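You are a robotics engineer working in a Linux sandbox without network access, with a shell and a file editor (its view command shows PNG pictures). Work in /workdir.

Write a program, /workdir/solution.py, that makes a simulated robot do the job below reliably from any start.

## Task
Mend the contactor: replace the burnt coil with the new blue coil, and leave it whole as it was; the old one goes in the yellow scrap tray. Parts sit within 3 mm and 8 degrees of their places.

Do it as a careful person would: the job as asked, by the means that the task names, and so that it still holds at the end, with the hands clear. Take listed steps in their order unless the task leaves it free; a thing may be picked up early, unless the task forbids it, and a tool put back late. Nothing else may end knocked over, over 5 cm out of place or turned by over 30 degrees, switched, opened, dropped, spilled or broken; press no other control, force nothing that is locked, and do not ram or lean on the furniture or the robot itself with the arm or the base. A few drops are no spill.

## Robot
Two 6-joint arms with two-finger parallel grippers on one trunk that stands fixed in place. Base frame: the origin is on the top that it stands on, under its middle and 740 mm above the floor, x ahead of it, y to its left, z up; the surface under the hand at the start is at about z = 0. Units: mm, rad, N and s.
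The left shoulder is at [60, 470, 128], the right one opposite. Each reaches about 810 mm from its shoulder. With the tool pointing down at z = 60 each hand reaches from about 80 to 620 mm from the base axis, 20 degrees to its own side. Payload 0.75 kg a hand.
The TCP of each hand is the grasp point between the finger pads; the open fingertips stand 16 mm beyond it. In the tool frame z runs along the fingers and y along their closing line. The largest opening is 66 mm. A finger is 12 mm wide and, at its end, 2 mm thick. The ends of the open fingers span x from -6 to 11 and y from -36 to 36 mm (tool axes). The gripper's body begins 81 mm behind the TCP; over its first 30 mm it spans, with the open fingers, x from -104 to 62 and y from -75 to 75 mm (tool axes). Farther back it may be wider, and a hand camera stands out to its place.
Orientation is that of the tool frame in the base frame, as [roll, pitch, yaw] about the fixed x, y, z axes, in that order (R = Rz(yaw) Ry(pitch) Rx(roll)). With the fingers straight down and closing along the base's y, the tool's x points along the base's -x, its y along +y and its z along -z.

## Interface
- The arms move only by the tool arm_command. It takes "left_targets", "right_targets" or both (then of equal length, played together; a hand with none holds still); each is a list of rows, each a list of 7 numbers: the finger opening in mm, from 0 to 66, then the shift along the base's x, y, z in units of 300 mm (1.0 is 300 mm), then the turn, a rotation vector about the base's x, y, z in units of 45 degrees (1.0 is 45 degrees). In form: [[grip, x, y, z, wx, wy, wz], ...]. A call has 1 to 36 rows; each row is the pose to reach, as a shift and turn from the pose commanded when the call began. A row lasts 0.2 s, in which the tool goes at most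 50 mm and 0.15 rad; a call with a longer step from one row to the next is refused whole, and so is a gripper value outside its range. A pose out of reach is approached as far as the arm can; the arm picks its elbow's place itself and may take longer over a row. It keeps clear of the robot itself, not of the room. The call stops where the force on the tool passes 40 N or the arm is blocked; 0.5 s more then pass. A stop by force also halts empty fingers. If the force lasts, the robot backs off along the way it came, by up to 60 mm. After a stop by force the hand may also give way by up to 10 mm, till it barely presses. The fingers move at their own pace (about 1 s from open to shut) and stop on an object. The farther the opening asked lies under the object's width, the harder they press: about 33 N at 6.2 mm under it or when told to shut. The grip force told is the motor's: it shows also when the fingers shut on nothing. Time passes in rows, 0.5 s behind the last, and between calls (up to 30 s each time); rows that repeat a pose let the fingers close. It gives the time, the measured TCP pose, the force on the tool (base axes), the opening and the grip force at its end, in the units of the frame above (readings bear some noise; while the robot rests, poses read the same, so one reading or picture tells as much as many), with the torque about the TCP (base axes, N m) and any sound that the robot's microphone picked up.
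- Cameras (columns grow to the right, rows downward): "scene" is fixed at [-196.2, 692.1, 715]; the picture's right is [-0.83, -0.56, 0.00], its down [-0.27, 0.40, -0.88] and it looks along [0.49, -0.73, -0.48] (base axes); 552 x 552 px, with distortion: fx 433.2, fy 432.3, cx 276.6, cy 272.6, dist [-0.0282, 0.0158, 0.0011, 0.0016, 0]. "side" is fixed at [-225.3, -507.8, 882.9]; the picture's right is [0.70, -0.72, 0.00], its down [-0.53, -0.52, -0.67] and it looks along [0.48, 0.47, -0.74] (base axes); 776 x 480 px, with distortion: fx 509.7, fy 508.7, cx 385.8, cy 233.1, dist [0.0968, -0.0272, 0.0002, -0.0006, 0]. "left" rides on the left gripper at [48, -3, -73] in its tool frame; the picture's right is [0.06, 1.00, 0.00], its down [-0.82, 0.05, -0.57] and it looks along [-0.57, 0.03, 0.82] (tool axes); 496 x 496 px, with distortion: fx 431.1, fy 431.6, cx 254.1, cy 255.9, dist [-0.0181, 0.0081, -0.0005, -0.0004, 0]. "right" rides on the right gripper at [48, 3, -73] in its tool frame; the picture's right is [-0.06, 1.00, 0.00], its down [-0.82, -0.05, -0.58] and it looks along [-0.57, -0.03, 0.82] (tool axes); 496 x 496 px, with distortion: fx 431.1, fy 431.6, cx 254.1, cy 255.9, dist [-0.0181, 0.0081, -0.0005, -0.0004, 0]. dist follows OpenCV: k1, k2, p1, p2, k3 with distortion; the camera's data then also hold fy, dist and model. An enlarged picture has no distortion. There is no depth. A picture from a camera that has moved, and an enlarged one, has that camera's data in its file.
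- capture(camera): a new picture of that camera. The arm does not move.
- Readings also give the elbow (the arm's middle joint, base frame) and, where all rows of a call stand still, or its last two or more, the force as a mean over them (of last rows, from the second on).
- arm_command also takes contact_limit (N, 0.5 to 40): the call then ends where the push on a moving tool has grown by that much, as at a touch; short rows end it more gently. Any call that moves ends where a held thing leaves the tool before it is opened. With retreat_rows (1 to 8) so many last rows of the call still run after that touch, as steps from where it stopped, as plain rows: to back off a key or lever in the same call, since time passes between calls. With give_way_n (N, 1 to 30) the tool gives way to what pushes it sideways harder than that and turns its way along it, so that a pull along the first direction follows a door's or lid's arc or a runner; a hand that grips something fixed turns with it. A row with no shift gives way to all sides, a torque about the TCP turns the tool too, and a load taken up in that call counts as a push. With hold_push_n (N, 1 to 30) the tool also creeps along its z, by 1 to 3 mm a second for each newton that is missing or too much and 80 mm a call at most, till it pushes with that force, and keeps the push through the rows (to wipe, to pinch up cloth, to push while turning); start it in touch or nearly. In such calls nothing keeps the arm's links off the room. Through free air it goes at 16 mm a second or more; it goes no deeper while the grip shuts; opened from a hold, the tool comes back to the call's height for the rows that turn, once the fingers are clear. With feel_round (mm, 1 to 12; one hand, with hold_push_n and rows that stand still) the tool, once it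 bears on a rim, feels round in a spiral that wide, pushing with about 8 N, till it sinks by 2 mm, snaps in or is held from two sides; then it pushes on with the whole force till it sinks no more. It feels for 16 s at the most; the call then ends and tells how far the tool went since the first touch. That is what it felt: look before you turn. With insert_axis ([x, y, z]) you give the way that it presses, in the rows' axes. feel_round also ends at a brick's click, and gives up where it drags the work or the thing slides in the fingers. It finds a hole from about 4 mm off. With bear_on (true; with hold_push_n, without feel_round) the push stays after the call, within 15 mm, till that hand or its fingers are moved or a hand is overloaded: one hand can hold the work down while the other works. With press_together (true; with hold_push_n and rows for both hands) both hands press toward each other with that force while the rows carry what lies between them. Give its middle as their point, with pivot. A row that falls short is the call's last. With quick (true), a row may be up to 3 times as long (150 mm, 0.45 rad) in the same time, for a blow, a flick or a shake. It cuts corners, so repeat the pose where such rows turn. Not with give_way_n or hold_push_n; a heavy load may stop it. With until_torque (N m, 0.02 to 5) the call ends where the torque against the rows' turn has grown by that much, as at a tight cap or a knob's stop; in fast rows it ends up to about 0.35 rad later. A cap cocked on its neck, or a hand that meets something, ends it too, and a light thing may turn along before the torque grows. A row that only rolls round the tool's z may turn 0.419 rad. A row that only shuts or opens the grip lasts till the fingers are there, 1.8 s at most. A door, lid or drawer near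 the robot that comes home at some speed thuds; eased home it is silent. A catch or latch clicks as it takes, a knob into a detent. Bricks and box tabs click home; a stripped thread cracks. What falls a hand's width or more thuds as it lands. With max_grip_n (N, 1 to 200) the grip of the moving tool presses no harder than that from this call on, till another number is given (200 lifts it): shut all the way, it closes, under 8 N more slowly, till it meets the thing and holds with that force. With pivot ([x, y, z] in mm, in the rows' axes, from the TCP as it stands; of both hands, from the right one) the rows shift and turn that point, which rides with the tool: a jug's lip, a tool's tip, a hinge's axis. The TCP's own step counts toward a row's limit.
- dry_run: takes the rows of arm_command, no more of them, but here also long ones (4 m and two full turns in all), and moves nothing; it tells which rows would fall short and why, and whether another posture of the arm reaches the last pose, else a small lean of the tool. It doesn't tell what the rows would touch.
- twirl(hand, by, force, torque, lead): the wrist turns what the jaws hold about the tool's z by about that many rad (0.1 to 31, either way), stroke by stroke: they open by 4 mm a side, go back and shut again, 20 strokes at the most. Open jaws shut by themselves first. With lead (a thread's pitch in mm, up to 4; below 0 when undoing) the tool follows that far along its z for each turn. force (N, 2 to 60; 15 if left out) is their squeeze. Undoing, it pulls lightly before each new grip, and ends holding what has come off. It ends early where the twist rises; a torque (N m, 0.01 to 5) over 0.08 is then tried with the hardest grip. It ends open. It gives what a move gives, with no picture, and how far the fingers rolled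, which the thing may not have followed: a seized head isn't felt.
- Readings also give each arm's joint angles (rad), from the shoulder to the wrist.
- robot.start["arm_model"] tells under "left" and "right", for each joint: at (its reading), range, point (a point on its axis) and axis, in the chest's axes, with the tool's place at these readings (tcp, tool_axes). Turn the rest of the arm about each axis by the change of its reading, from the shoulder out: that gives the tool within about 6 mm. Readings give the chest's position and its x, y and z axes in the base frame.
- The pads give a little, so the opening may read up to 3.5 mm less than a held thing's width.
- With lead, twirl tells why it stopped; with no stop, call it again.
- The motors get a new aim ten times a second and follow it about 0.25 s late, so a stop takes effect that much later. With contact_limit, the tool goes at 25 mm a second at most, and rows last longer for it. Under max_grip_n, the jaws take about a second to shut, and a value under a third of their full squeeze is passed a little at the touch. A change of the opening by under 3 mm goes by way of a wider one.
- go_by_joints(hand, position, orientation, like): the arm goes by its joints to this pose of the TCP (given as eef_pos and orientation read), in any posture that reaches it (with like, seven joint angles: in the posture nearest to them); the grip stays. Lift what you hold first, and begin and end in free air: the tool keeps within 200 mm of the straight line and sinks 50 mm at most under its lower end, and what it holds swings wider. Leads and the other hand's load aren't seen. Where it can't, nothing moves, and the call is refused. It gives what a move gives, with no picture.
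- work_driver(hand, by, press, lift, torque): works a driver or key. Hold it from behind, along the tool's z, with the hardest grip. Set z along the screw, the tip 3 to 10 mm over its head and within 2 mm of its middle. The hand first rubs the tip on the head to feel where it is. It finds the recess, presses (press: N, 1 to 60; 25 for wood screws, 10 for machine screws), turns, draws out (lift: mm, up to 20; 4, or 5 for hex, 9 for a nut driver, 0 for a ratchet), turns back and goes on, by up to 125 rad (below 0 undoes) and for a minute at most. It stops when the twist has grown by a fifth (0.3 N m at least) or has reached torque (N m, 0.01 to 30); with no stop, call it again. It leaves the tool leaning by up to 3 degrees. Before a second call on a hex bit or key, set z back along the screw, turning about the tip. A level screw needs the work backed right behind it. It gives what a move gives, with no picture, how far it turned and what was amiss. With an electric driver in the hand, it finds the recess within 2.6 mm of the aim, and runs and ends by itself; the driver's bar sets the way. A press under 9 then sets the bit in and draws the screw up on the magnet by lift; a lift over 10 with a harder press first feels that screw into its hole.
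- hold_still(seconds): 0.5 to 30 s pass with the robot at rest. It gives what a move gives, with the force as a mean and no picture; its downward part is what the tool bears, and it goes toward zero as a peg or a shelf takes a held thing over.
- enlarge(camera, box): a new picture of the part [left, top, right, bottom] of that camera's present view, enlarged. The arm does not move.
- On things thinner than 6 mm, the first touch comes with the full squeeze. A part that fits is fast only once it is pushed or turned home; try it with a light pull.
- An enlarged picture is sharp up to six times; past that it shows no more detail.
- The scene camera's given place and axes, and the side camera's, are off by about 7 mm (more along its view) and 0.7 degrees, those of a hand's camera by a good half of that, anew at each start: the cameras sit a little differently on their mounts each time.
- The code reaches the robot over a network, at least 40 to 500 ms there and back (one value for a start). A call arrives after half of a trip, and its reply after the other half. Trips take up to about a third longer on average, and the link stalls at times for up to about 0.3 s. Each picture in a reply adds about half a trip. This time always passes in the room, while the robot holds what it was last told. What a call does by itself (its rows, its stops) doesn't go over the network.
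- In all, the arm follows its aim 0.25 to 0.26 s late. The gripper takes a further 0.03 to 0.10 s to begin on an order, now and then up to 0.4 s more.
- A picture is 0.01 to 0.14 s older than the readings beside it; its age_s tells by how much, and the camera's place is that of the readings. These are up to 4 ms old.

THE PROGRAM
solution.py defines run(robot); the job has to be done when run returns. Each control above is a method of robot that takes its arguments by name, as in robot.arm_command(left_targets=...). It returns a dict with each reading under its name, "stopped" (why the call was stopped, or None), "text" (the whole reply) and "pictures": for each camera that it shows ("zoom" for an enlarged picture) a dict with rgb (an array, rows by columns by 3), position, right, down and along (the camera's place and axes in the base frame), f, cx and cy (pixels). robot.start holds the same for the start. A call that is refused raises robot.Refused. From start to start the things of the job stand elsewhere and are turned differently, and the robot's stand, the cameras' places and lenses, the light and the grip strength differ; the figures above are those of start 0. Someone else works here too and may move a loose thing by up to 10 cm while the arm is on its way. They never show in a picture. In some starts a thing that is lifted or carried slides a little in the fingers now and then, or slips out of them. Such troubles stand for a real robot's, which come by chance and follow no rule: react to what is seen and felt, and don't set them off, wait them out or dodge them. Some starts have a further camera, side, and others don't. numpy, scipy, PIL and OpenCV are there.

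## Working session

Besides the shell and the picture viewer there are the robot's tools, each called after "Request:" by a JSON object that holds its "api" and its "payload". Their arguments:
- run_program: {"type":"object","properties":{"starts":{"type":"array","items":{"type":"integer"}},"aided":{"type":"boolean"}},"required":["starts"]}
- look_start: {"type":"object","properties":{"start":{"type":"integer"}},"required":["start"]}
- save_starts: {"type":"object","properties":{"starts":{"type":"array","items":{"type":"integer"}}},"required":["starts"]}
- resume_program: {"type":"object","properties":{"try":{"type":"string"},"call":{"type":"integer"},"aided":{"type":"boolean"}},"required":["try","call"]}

Start 0 reads:
t: 0.0
left_eef_pos: [300.8, 470.0, 325.0]
left_orientation: [3.14, -0.012, 3.138]
left_ft_force: [-0.2, 0.1, 0.1]
left_moment: [0.03, -0.01, 0.03]
left_opening: 65.9
left_grip_force: 0.0
left_joint angles: [0.002, -0.333, 0.0, 1.587, -0.002, 1.901, -0.003]
left_elbow: [21.0, 470.4, 433.2]
right_eef_pos: [300.9, -469.8, 320.6]
right_orientation: [-3.14, -0.01, 3.14]
right_ft_force: [-0.6, 0.6, -0.7]
right_moment: [0.0, -0.01, 0.01]
right_opening: 66.1
right_grip_force: 0.1
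right_joint angles: [0.003, -0.339, 0.0, 1.607, -0.002, 1.885, 0.002]
right_elbow: [14.7, -468.3, 431.4]
chest position: [0.1, 0.0, 127.9]
chest axes: [[1.0, 0.0, 0.0], [0.0, 1.0, 0.0], [0.0, 0.0, 1.0]]
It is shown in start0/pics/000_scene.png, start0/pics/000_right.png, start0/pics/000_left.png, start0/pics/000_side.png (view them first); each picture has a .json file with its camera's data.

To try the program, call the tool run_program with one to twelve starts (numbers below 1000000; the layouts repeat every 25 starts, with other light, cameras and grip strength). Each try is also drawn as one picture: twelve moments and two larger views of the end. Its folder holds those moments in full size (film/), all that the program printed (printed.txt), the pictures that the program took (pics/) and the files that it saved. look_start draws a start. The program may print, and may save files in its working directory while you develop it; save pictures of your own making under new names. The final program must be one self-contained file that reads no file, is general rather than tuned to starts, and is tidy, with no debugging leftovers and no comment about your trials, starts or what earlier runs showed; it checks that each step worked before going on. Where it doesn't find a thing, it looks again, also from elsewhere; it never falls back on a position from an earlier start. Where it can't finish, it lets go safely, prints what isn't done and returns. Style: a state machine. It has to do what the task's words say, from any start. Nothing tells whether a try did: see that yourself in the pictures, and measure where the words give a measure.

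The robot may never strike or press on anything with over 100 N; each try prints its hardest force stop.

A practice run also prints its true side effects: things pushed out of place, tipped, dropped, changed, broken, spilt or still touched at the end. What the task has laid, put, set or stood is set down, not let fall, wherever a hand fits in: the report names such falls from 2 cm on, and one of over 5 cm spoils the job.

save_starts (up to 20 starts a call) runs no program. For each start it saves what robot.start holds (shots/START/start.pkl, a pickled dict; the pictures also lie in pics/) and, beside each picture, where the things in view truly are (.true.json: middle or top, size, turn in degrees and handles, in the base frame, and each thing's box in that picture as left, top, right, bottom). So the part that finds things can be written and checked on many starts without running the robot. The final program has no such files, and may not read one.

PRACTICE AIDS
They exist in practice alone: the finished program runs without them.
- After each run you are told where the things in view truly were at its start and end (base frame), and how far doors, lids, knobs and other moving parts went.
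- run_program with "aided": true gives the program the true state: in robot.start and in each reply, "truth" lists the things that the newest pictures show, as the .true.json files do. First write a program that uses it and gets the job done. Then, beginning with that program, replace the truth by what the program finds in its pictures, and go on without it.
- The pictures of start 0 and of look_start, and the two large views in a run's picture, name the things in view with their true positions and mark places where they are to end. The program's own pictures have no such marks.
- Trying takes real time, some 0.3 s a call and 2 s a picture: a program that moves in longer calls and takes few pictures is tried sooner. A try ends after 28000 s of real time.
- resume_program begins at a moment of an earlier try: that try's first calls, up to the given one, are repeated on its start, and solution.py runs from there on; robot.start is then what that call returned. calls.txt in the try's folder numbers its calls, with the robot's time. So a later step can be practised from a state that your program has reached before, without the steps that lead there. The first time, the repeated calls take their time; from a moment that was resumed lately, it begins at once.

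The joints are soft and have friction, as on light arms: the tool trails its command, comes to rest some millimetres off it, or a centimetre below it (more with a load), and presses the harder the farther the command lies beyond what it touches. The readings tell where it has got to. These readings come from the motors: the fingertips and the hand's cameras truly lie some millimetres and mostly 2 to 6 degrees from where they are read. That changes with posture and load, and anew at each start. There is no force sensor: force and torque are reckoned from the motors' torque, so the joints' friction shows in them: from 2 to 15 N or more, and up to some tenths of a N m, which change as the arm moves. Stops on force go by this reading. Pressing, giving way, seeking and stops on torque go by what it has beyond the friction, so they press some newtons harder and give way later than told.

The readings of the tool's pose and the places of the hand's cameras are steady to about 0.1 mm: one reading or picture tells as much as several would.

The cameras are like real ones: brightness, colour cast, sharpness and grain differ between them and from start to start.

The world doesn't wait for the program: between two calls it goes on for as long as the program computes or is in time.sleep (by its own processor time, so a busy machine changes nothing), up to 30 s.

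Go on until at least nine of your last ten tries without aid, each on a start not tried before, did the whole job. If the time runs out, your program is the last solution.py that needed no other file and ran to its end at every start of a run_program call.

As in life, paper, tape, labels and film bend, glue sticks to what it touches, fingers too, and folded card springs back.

```bash
cd /workdir; ls -laR . | head -60; cat start0/pics/*.json; nproc; free -g; python3 -c "import cv2, numpy, scipy; print(cv2.__version__, numpy.__version__, scipy.__version__)"; pip list 2>/dev/null
```

```text
.:
total 16
drwxr-xr-x  4 agent agent 4096 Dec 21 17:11 .
drwxr-xr-x 22 root  root  4096 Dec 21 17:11 ..
drwxr-xr-x  2 agent agent 4096 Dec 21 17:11 pics
drwxr-xr-x  3 agent agent 4096 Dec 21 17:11 start0

./pics:
total 8
drwxr-xr-x 2 agent agent 4096 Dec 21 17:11 .
drwxr-xr-x 4 agent agent 4096 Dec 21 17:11 ..

./start0:
total 12
drwxr-xr-x 3 agent agent 4096 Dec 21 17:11 .
drwxr-xr-x 4 agent agent 4096 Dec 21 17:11 ..
drwxr-xr-x 2 agent agent 4096 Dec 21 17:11 pics

./start0/pics:
total 1560
drwxr-xr-x 2 agent agent   4096 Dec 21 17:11 .
drwxr-xr-x 3 agent agent   4096 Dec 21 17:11 ..
-rw-r--r-- 1 agent agent    273 Jan  1  1970 000_left.json
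-rw-r--r-- 1 agent agent 337979 Jan  1  1970 000_left.png
-rw-r--r-- 1 agent agent    276 Jan  1  1970 000_right.json
-rw-r--r-- 1 agent agent 254422 Jan  1  1970 000_right.png
-rw-r--r-- 1 agent agent    274 Jan  1  1970 000_scene.json
-rw-r--r-- 1 agent agent 427946 Jan  1  1970 000_scene.png
-rw-r--r-- 1 agent agent    276 Jan  1  1970 000_side.json
-rw-r--r-- 1 agent agent 544460 Jan  1  1970 000_side.png
{"position": [253.6, 466.2, 398.0], "right": [-0.0554, 0.9985, 0.0018], "down": [0.8233, 0.0446, 0.566], "along": [0.565, 0.0328, -0.8244], "f": 431.1, "cx": 254.1, "cy": 255.9, "fy": 431.6, "dist": [-0.0181, 0.0081, -0.0005, -0.0004, 0], "model": "radial", "age_s": 0.039}{"position": [253.3, -466.5, 393.8], "right": [0.061, 0.9981, -0.0034], "down": [0.8214, -0.0483, 0.5683], "along": [0.567, -0.0374, -0.8229], "f": 431.1, "cx": 254.1, "cy": 255.9, "fy": 431.6, "dist": [-0.0181, 0.0081, -0.0005, -0.0004, 0], "model": "radial", "age_s": 0.033}{"position": [-196.2, 692.1, 715.0], "right": [-0.8315, -0.5555, 0.0], "down": [-0.2683, 0.4016, -0.8756], "along": [0.4864, -0.7281, -0.483], "f": 433.2, "cx": 276.6, "cy": 272.6, "fy": 432.3, "dist": [-0.0282, 0.0158, 0.0011, 0.0016, 0], "model": "radial", "age_s": 0.075}{"position": [-225.3, -507.8, 882.9], "right": [0.6954, -0.7187, 0.0], "down": [-0.5337, -0.5164, -0.6697], "along": [0.4813, 0.4657, -0.7426], "f": 509.7, "cx": 385.8, "cy": 233.1, "fy": 508.7, "dist": [0.0968, -0.0272, 0.0002, -0.0006, 0], "model": "radial", "age_s": 0.108}2
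               total        used        free      shared  buff/cache   available
Mem:               3           0           3           0           0           3
Swap:              0           0           0
4.12.0 2.3.5 1.16.1
```

View /workdir/start0/pics/000_scene.png

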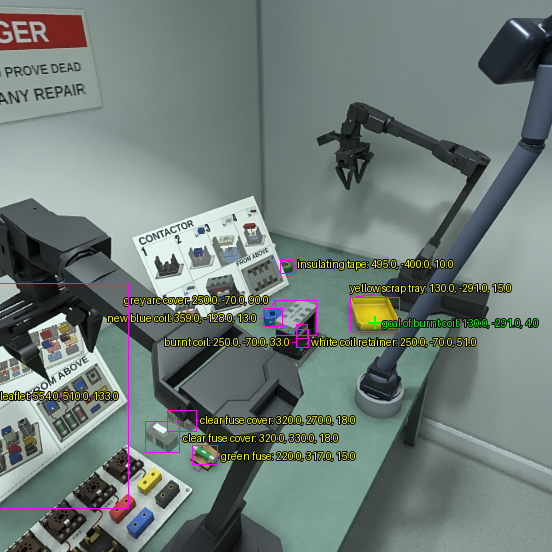

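View /workdir/start0/pics/000_side.png

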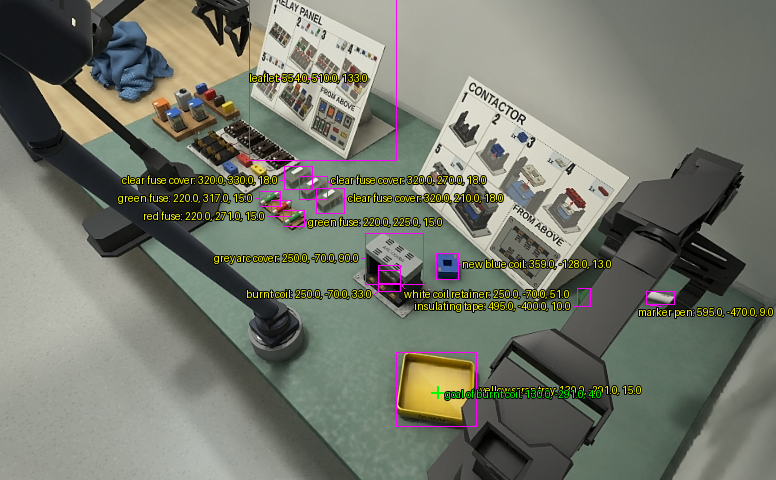

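View /workdir/start0/pics/000_right.png

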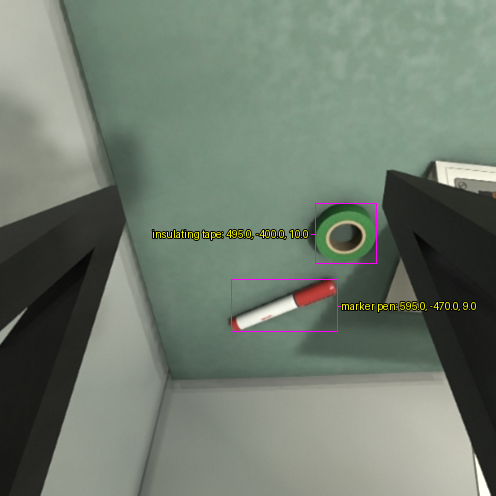

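View /workdir/start0/pics/000_left.png

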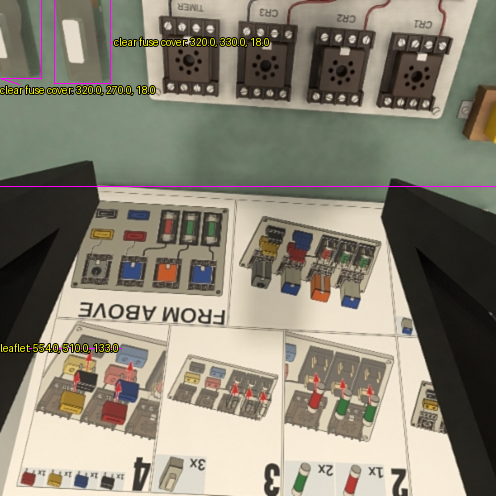

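Request:
{"api": "save_starts", "payload": {"starts": [0,1,2,3,4,5,6,7,8,9,10,11]}}

```text
shots/0: start.pkl, pics/000_scene.true.json, pics/000_right.true.json, pics/000_left.true.json, pics/000_side.true.json
shots/1: start.pkl, pics/000_scene.true.json, pics/000_right.true.json, pics/000_left.true.json, pics/000_side.true.json
shots/2: start.pkl, pics/000_scene.true.json, pics/000_right.true.json, pics/000_left.true.json, pics/000_side.true.json
shots/3: start.pkl, pics/000_scene.true.json, pics/000_right.true.json, pics/000_left.true.json, pics/000_side.true.json
shots/4: start.pkl, pics/000_scene.true.json, pics/000_right.true.json, pics/000_left.true.json, pics/000_side.true.json
shots/5: start.pkl, pics/000_scene.true.json, pics/000_right.true.json, pics/000_left.true.json, pics/000_side.true.json
shots/6: start.pkl, pics/000_scene.true.json, pics/000_right.true.json, pics/000_left.true.json, pics/000_side.true.json
shots/7: start.pkl, pics/000_scene.true.json, pics/000_right.true.json, pics/000_left.true.json, pics/000_side.true.json
shots/8: start.pkl, pics/000_scene.true.json, pics/000_right.true.json, pics/000_left.true.json, pics/000_side.true.json
shots/9: start.pkl, pics/000_scene.true.json, pics/000_right.true.json, pics/000_left.true.json, pics/000_side.true.json
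shots/10: start.pkl, pics/000_scene.true.json, pics/000_right.true.json, pics/000_left.true.json, pics/000_side.true.json
shots/11: start.pkl, pics/000_scene.true.json, pics/000_right.true.json, pics/000_left.true.json, pics/000_side.true.json
```

```bash
cd /workdir; ls -R shots/0; for f in shots/0/pics/*.true.json; do echo $f; cat $f; echo; done; python3 -c "
import pickle
d=pickle.load(open('shots/0/start.pkl','rb'))
for k,v in d.items():
    if k=='pictures':
        for c,p in v.items(): print(c,{a:(b if a!='rgb' else b.shape) for a,b in p.items()})
    else: print(k,repr(v))
"
```

```text
shots/0:
pics
start.pkl

shots/0/pics:
000_left.json
000_left.png
000_left.true.json
000_right.json
000_right.png
000_right.true.json
000_scene.json
000_scene.png
000_scene.true.json
000_side.json
000_side.png
000_side.true.json
shots/0/pics/000_left.true.json
{"time_s": 0.0, "things": [{"name": "new blue coil", "centre": [359.0, -128.0, 13.0], "size": [50.0, 44.0, 26.0], "yaw": 43.0, "tilt": 0, "foot_top_z": [0.0, 26.0]}, {"name": "white coil retainer", "centre": [250.0, -70.0, 51.0], "size": [52.0, 36.0, 9.0], "yaw": -90.0, "tilt": 0, "foot_top_z": [46.0, 55.0]}, {"name": "grey arc cover", "centre": [250.0, -70.0, 90.0], "size": [112.0, 54.0, 24.0], "yaw": -90.0, "tilt": 0, "foot_top_z": [78.0, 102.0]}, {"name": "burnt coil", "centre": [250.0, -70.0, 33.0], "size": [50.0, 44.0, 26.0], "yaw": -90.0, "tilt": 0, "foot_top_z": [20.0, 46.0]}, {"name": "scrap tray", "top": [130.0, -291.0, 4.0], "size": [124.0, 104.0], "yaw": -55.0}, {"name": "clear fuse cover", "centre": [320.0, 330.0, 18.0], "size": [28.0, 64.0, 36.0], "yaw": -90.0, "tilt": 0, "foot_top_z": [0.0, 36.0], "box": [54, -1, 110, 83]}, {"name": "leaflet", "centre": [554.0, 510.0, 133.0], "size": [420.0, 193.0, 265.0], "yaw":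 -90.0, "tilt": 0, "foot_top_z": [0.0, 265.0], "box": [-3, 186, 511, 512]}, {"name": "green fuse", "centre": [220.0, 317.0, 15.0], "size": [14.0, 51.0, 14.0], "yaw": -90.0, "tilt": 7, "foot_top_z": [7.0, 23.0]}, {"name": "clear fuse cover", "centre": [320.0, 270.0, 18.0], "size": [28.0, 64.0, 36.0], "yaw": -90.0, "tilt": 0, "foot_top_z": [0.0, 36.0], "box": [-3, -1, 41, 78]}, {"name": "insulating tape", "centre": [495.0, -400.0, 10.0], "size": [62.0, 62.0, 19.0], "yaw": 90.0, "tilt": 0, "foot_top_z": [0.0, 19.0]}, {"name": "red fuse", "centre": [220.0, 271.0, 15.0], "size": [14.0, 51.0, 14.0], "yaw": -90.0, "tilt": 7, "foot_top_z": [7.0, 23.0]}, {"name": "yellow scrap tray", "centre": [130.0, -291.0, 15.0], "size": [130.0, 110.0, 30.0], "yaw": -55.0, "tilt": 0, "foot_top_z": [0.0, 30.0]}, {"name": "clear fuse cover", "centre": [320.0, 210.0, 18.0], "size": [28.0, 64.0, 36.0], "yaw": -90.0, "tilt": 0, "foot_top_z": [0.0, 36.0]}, {"name": "green fuse", "centre": [220.0, 225.0, 15.0], "size": [14.0, 51.0, 14.0], "yaw": -90.0, "tilt": 7, "foot_top_z": [7.0, 23.0]}, {"name": "marker pen", "centre": [595.0, -470.0, 9.0], "size": [135.0, 20.0, 18.0], "yaw": 115.0, "tilt": 0, "foot_top_z": [0.0, 18.0]}]}
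shots/0/pics/000_right.true.json
{"time_s": 0.0, "things": [{"name": "new blue coil", "centre": [359.0, -128.0, 13.0], "size": [50.0, 44.0, 26.0], "yaw": 43.0, "tilt": 0, "foot_top_z": [0.0, 26.0]}, {"name": "white coil retainer", "centre": [250.0, -70.0, 51.0], "size": [52.0, 36.0, 9.0], "yaw": -90.0, "tilt": 0, "foot_top_z": [46.0, 55.0]}, {"name": "grey arc cover", "centre": [250.0, -70.0, 90.0], "size": [112.0, 54.0, 24.0], "yaw": -90.0, "tilt": 0, "foot_top_z": [78.0, 102.0]}, {"name": "burnt coil", "centre": [250.0, -70.0, 33.0], "size": [50.0, 44.0, 26.0], "yaw": -90.0, "tilt": 0, "foot_top_z": [20.0, 46.0]}, {"name": "scrap tray", "top": [130.0, -291.0, 4.0], "size": [124.0, 104.0], "yaw": -55.0}, {"name": "clear fuse cover", "centre": [320.0, 330.0, 18.0], "size": [28.0, 64.0, 36.0], "yaw": -90.0, "tilt": 0, "foot_top_z": [0.0, 36.0]}, {"name": "leaflet", "centre": [554.0, 510.0, 133.0], "size": [420.0, 193.0, 265.0], "yaw": -90.0, "tilt": 0, "foot_top_z": [0.0, 265.0]}, {"name": "green fuse", "centre": [220.0, 317.0, 15.0], "size": [14.0, 51.0, 14.0], "yaw": -90.0, "tilt": 7, "foot_top_z": [7.0, 23.0]}, {"name": "clear fuse cover", "centre": [320.0, 270.0, 18.0], "size": [28.0, 64.0, 36.0], "yaw": -90.0, "tilt": 0, "foot_top_z": [0.0, 36.0]}, {"name": "insulating tape", "centre": [495.0, -400.0, 10.0], "size": [62.0, 62.0, 19.0], "yaw": 90.0, "tilt": 0, "foot_top_z": [0.0, 19.0], "box": [315, 203, 376, 263]}, {"name": "red fuse", "centre": [220.0, 271.0, 15.0], "size": [14.0, 51.0, 14.0], "yaw": -90.0, "tilt": 7, "foot_top_z": [7.0, 23.0]}, {"name": "yellow scrap tray", "centre": [130.0, -291.0, 15.0], "size": [130.0, 110.0, 30.0], "yaw": -55.0, "tilt": 0, "foot_top_z": [0.0, 30.0]}, {"name": "clear fuse cover", "centre": [320.0, 210.0, 18.0], "size": [28.0, 64.0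, 36.0], "yaw": -90.0, "tilt": 0, "foot_top_z": [0.0, 36.0]}, {"name": "green fuse", "centre": [220.0, 225.0, 15.0], "size": [14.0, 51.0, 14.0], "yaw": -90.0, "tilt": 7, "foot_top_z": [7.0, 23.0]}, {"name": "marker pen", "centre": [595.0, -470.0, 9.0], "size": [135.0, 20.0, 18.0], "yaw": 115.0, "tilt": 0, "foot_top_z": [0.0, 18.0], "box": [231, 279, 337, 331]}]}
shots/0/pics/000_scene.true.json
{"time_s": 0.0, "things": [{"name": "new blue coil", "centre": [359.0, -128.0, 13.0], "size": [50.0, 44.0, 26.0], "yaw": 43.0, "tilt": 0, "foot_top_z": [0.0, 26.0], "box": [263, 308, 282, 326]}, {"name": "white coil retainer", "centre": [250.0, -70.0, 51.0], "size": [52.0, 36.0, 9.0], "yaw": -90.0, "tilt": 0, "foot_top_z": [46.0, 55.0], "box": [296, 324, 307, 338]}, {"name": "grey arc cover", "centre": [250.0, -70.0, 90.0], "size": [112.0, 54.0, 24.0], "yaw": -90.0, "tilt": 0, "foot_top_z": [78.0, 102.0], "box": [275, 300, 316, 335]}, {"name": "burnt coil", "centre": [250.0, -70.0, 33.0], "size": [50.0, 44.0, 26.0], "yaw": -90.0, "tilt": 0, "foot_top_z": [20.0, 46.0], "box": [296, 329, 308, 347]}, {"name": "scrap tray", "top": [130.0, -291.0, 4.0], "size": [124.0, 104.0], "yaw": -55.0}, {"name": "clear fuse cover", "centre": [320.0, 330.0, 18.0], "size": [28.0, 64.0, 36.0], "yaw": -90.0, "tilt": 0, "foot_top_z": [0.0, 36.0], "box": [145, 421, 179, 452]}, {"name": "leaflet", "centre": [554.0, 510.0, 133.0], "size": [420.0, 193.0, 265.0], "yaw": -90.0, "tilt": 0, "foot_top_z": [0.0, 265.0], "box": [-5, 283, 128, 508]}, {"name": "green fuse", "centre": [220.0, 317.0, 15.0], "size": [14.0, 51.0, 14.0], "yaw": -90.0, "tilt": 7, "foot_top_z": [7.0, 23.0], "box": [192, 445, 217, 464]}, {"name": "clear fuse cover", "centre": [320.0, 270.0, 18.0], "size": [28.0, 64.0, 36.0], "yaw": -90.0,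 "tilt": 0, "foot_top_z": [0.0, 36.0], "box": [167, 410, 196, 431]}, {"name": "insulating tape", "centre": [495.0, -400.0, 10.0], "size": [62.0, 62.0, 19.0], "yaw": 90.0, "tilt": 0, "foot_top_z": [0.0, 19.0], "box": [280, 260, 293, 273]}, {"name": "red fuse", "centre": [220.0, 271.0, 15.0], "size": [14.0, 51.0, 14.0], "yaw": -90.0, "tilt": 7, "foot_top_z": [7.0, 23.0]}, {"name": "yellow scrap tray", "centre": [130.0, -291.0, 15.0], "size": [130.0, 110.0, 30.0], "yaw": -55.0, "tilt": 0, "foot_top_z": [0.0, 30.0], "box": [350, 297, 399, 331]}, {"name": "clear fuse cover", "centre": [320.0, 210.0, 18.0], "size": [28.0, 64.0, 36.0], "yaw": -90.0, "tilt": 0, "foot_top_z": [0.0, 36.0]}, {"name": "green fuse", "centre": [220.0, 225.0, 15.0], "size": [14.0, 51.0, 14.0], "yaw": -90.0, "tilt": 7, "foot_top_z": [7.0, 23.0]}, {"name": "marker pen", "centre": [595.0, -470.0, 9.0], "size": [135.0, 20.0, 18.0], "yaw": 115.0, "tilt": 0, "foot_top_z": [0.0, 18.0]}]}
shots/0/pics/000_side.true.json
{"time_s": 0.0, "things": [{"name": "new blue coil", "centre": [359.0, -128.0, 13.0], "size": [50.0, 44.0, 26.0], "yaw": 43.0, "tilt": 0, "foot_top_z": [0.0, 26.0], "box": [436, 253, 458, 279]}, {"name": "white coil retainer", "centre": [250.0, -70.0, 51.0], "size": [52.0, 36.0, 9.0], "yaw": -90.0, "tilt": 0, "foot_top_z": [46.0, 55.0], "box": [378, 265, 400, 283]}, {"name": "grey arc cover", "centre": [250.0, -70.0, 90.0], "size": [112.0, 54.0, 24.0], "yaw": -90.0, "tilt": 0, "foot_top_z": [78.0, 102.0], "box": [365, 233, 423, 284]}, {"name": "burnt coil", "centre": [250.0, -70.0, 33.0], "size": [50.0, 44.0, 26.0], "yaw": -90.0, "tilt": 0, "foot_top_z": [20.0, 46.0], "box": [378, 270, 400, 291]}, {"name": "scrap tray", "top": [130.0, -291.0, 4.0], "size": [124.0, 104.0], "yaw": -55.0}, {"name":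 "clear fuse cover", "centre": [320.0, 330.0, 18.0], "size": [28.0, 64.0, 36.0], "yaw": -90.0, "tilt": 0, "foot_top_z": [0.0, 36.0], "box": [284, 166, 312, 189]}, {"name": "leaflet", "centre": [554.0, 510.0, 133.0], "size": [420.0, 193.0, 265.0], "yaw": -90.0, "tilt": 0, "foot_top_z": [0.0, 265.0], "box": [249, -9, 396, 160]}, {"name": "green fuse", "centre": [220.0, 317.0, 15.0], "size": [14.0, 51.0, 14.0], "yaw": -90.0, "tilt": 7, "foot_top_z": [7.0, 23.0], "box": [259, 191, 280, 206]}, {"name": "clear fuse cover", "centre": [320.0, 270.0, 18.0], "size": [28.0, 64.0, 36.0], "yaw": -90.0, "tilt": 0, "foot_top_z": [0.0, 36.0], "box": [299, 176, 327, 199]}, {"name": "insulating tape", "centre": [495.0, -400.0, 10.0], "size": [62.0, 62.0, 19.0], "yaw": 90.0, "tilt": 0, "foot_top_z": [0.0, 19.0], "box": [577, 288, 590, 306]}, {"name": "red fuse", "centre": [220.0, 271.0, 15.0], "size": [14.0, 51.0, 14.0], "yaw": -90.0, "tilt": 7, "foot_top_z": [7.0, 23.0], "box": [271, 200, 291, 216]}, {"name": "yellow scrap tray", "centre": [130.0, -291.0, 15.0], "size": [130.0, 110.0, 30.0], "yaw": -55.0, "tilt": 0, "foot_top_z": [0.0, 30.0], "box": [396, 352, 476, 426]}, {"name": "clear fuse cover", "centre": [320.0, 210.0, 18.0], "size": [28.0, 64.0, 36.0], "yaw": -90.0, "tilt": 0, "foot_top_z": [0.0, 36.0], "box": [316, 188, 344, 213]}, {"name": "green fuse", "centre": [220.0, 225.0, 15.0], "size": [14.0, 51.0, 14.0], "yaw": -90.0, "tilt": 7, "foot_top_z": [7.0, 23.0], "box": [283, 210, 304, 226]}, {"name": "marker pen", "centre": [595.0, -470.0, 9.0], "size": [135.0, 20.0, 18.0], "yaw": 115.0, "tilt": 0, "foot_top_z": [0.0, 18.0], "box": [646, 291, 674, 304]}]}
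stopped None
text 't: 0.0\nleft_eef_pos: [300.8, 470.0, 325.0]\nleft_orientation: [3.14, -0.012, 3.138]\nleft_ft_force: [-0.2, 0.1, 0.1]\nleft_moment: [0.03, -0.01, 0.03]\nleft_opening: 65.9\nleft_grip_force: 0.0\nleft_joint angles: [0.002, -0.333, 0.0, 1.587, -0.002, 1.901, -0.003]\nleft_elbow: [21.0, 470.4, 433.2]\nright_eef_pos: [300.9, -469.8, 320.6]\nright_orientation: [-3.14, -0.01, 3.14]\nright_ft_force: [-0.6, 0.6, -0.7]\nright_moment: [0.0, -0.01, 0.01]\nright_opening: 66.1\nright_grip_force: 0.1\nright_joint angles: [0.003, -0.339, 0.0, 1.607, -0.002, 1.885, 0.002]\nright_elbow: [14.7, -468.3, 431.4]\nchest position: [0.1, 0.0, 127.9]\nchest axes: [[1.0, 0.0, 0.0], [0.0, 1.0, 0.0], [0.0, 0.0, 1.0]]'
t 0.0
left_eef_pos [300.8, 470.0, 325.0]
left_orientation [3.14, -0.012, 3.138]
left_ft_force [-0.2, 0.1, 0.1]
left_moment [0.03, -0.01, 0.03]
left_opening 65.9
left_grip_force 0.0
left_joint angles [0.002, -0.333, 0.0, 1.587, -0.002, 1.901, -0.003]
left_elbow [21.0, 470.4, 433.2]
right_eef_pos [300.9, -469.8, 320.6]
right_orientation [-3.14, -0.01, 3.14]
right_ft_force [-0.6, 0.6, -0.7]
right_moment [0.0, -0.01, 0.01]
right_opening 66.1
right_grip_force 0.1
right_joint angles [0.003, -0.339, 0.0, 1.607, -0.002, 1.885, 0.002]
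right_elbow [14.7, -468.3, 431.4]
chest position [0.1, 0.0, 127.9]
chest axes [[1.0, 0.0, 0.0], [0.0, 1.0, 0.0], [0.0, 0.0, 1.0]]
scene {'position': array([-196.2,  692.1,  715. ]), 'right': array([-0.8315, -0.5555,  0.    ]), 'down': array([-0.2683,  0.4016, -0.8756]), 'along': array([ 0.4864, -0.7281, -0.483 ]), 'f': 433.2, 'cx': 276.6, 'cy': 272.6, 'fy': 432.3, 'dist': array([-0.0282,  0.0158,  0.0011,  0.0016,  0.    ]), 'model': 'radial', 'age_s': 0.075, 'rgb': (552, 552, 3)}
right {'position': array([ 253.3, -466.5,  393.8]), 'right': array([ 0.061 ,  0.9981, -0.0034]), 'down': array([ 0.8214, -0.0483,  0.5683]), 'along': array([ 0.567 , -0.0374, -0.8229]), 'f': 431.1, 'cx': 254.1, 'cy': 255.9, 'fy': 431.6, 'dist': array([-0.0181,  0.0081, -0.0005, -0.0004,  0.    ]), 'model': 'radial', 'age_s': 0.033, 'rgb': (496, 496, 3)}
left {'position': array([253.6, 466.2, 398. ]), 'right': array([-0.0554,  0.9985,  0.0018]), 'down': array([0.8233, 0.0446, 0.566 ]), 'along': array([ 0.565 ,  0.0328, -0.8244]), 'f': 431.1, 'cx': 254.1, 'cy': 255.9, 'fy': 431.6, 'dist': array([-0.0181,  0.0081, -0.0005, -0.0004,  0.    ]), 'model': 'radial', 'age_s': 0.039, 'rgb': (496, 496, 3)}
side {'position': array([-225.3, -507.8,  882.9]), 'right': array([ 0.6954, -0.7187,  0.    ]), 'down': array([-0.5337, -0.5164, -0.6697]), 'along': array([ 0.4813,  0.4657, -0.7426]), 'f': 509.7, 'cx': 385.8, 'cy': 233.1, 'fy': 508.7, 'dist': array([ 0.0968, -0.0272,  0.0002, -0.0006,  0.    ]), 'model': 'radial', 'age_s': 0.108, 'rgb': (480, 776, 3)}
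arm_model {'left': {'at': [0.00209, -0.33336, 0.0, 1.58703, -0.00209, 1.90119, -0.00367], 'range': [[-3.05433, 3.05433], [-1.81514, 1.22173], [0.0, 0.0], [0.03491, 3.10669], [-3.05433, 3.05433], [-1.8326, 2.19911], [-3.05433, 3.05433]], 'point': [[60.0, 470.0, -48.0], [60.0, 470.0, 0.0], [60.0, 470.0, 0.0], [18.1, 470.1, 303.0], [208.2, 469.7, 365.4], [303.2, 469.5, 396.6], [301.8, 469.7, 291.8]], 'axis': [[0.0, 0.0, -1.0], [0.0021, 1.0, 0.0], [0.0, 0.0, 0.0], [0.0021, 1.0, 0.0], [-0.9501, 0.002, -0.3119], [0.0015, 1.0, 0.0019], [0.0132, -0.002, 0.9999]], 'slides': [False, False, False, False, False, False, False], 'tcp': [300.6, 469.9, 196.8], 'tool_axes': [[-0.9999, 0.0042, 0.0124], [0.0043, 1.0, 0.0019], [-0.0124, 0.0019, -0.9999]]}, 'right': {'at': [0.00262, -0.33894, 0.0, 1.60658, -0.00244, 1.88443, 0.00227], 'range': [[-3.05433, 3.05433], [-1.81514, 1.22173], [0.0, 0.0], [0.03491, 3.10669], [-3.05433, 3.05433], [-1.8326, 2.19911], [-3.05433, 3.05433]], 'point': [[60.0, -470.0, -48.0], [60.0, -470.0, 0.0], [60.0, -470.0, 0.0], [16.4, -470.1, 302.8], [207.3, -469.6, 362.5], [302.7, -469.4, 392.3], [301.6, -469.6, 287.6]], 'axis': [[0.0, 0.0, 1.0], [-0.0026, 1.0, 0.0], [0.0, 0.0, 0.0], [-0.0026, 1.0, 0.0], [0.9544, 0.0025, 0.2985], [-0.0019, 1.0, -0.0023], [-0.0106, -0.0023, -0.9999]], 'slides': [False, False, False, False, False, False, False], 'tcp': [300.7, -469.8, 192.6], 'tool_axes': [[-1.0, 0.0012, 0.0098], [0.0012, 1.0, -0.0023], [-0.0098, -0.0023, -0.9999]]}}
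```

Request:
{"api": "save_starts", "payload": {"starts": [12,13,14,15,16,17,18,19,20,21,22,23,24]}}

```text
shots/12: start.pkl, pics/000_scene.true.json, pics/000_right.true.json, pics/000_left.true.json, pics/000_side.true.json
shots/13: start.pkl, pics/000_scene.true.json, pics/000_right.true.json, pics/000_left.true.json, pics/000_side.true.json
shots/14: start.pkl, pics/000_scene.true.json, pics/000_right.true.json, pics/000_left.true.json, pics/000_side.true.json
shots/15: start.pkl, pics/000_scene.true.json, pics/000_right.true.json, pics/000_left.true.json, pics/000_side.true.json
shots/16: start.pkl, pics/000_scene.true.json, pics/000_right.true.json, pics/000_left.true.json, pics/000_side.true.json
shots/17: start.pkl, pics/000_scene.true.json, pics/000_right.true.json, pics/000_left.true.json, pics/000_side.true.json
shots/18: start.pkl, pics/000_scene.true.json, pics/000_right.true.json, pics/000_left.true.json, pics/000_side.true.json
shots/19: start.pkl, pics/000_scene.true.json, pics/000_right.true.json, pics/000_left.true.json, pics/000_side.true.json
shots/20: start.pkl, pics/000_scene.true.json, pics/000_right.true.json, pics/000_left.true.json, pics/000_side.true.json
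shots/21: start.pkl, pics/000_scene.true.json, pics/000_right.true.json, pics/000_left.true.json, pics/000_side.true.json
shots/22: start.pkl, pics/000_scene.true.json, pics/000_right.true.json, pics/000_left.true.json, pics/000_side.true.json
shots/23: start.pkl, pics/000_scene.true.json, pics/000_right.true.json, pics/000_left.true.json, pics/000_side.true.json
shots/24: start.pkl, pics/000_scene.true.json, pics/000_right.true.json, pics/000_left.true.json, pics/000_side.true.json
```

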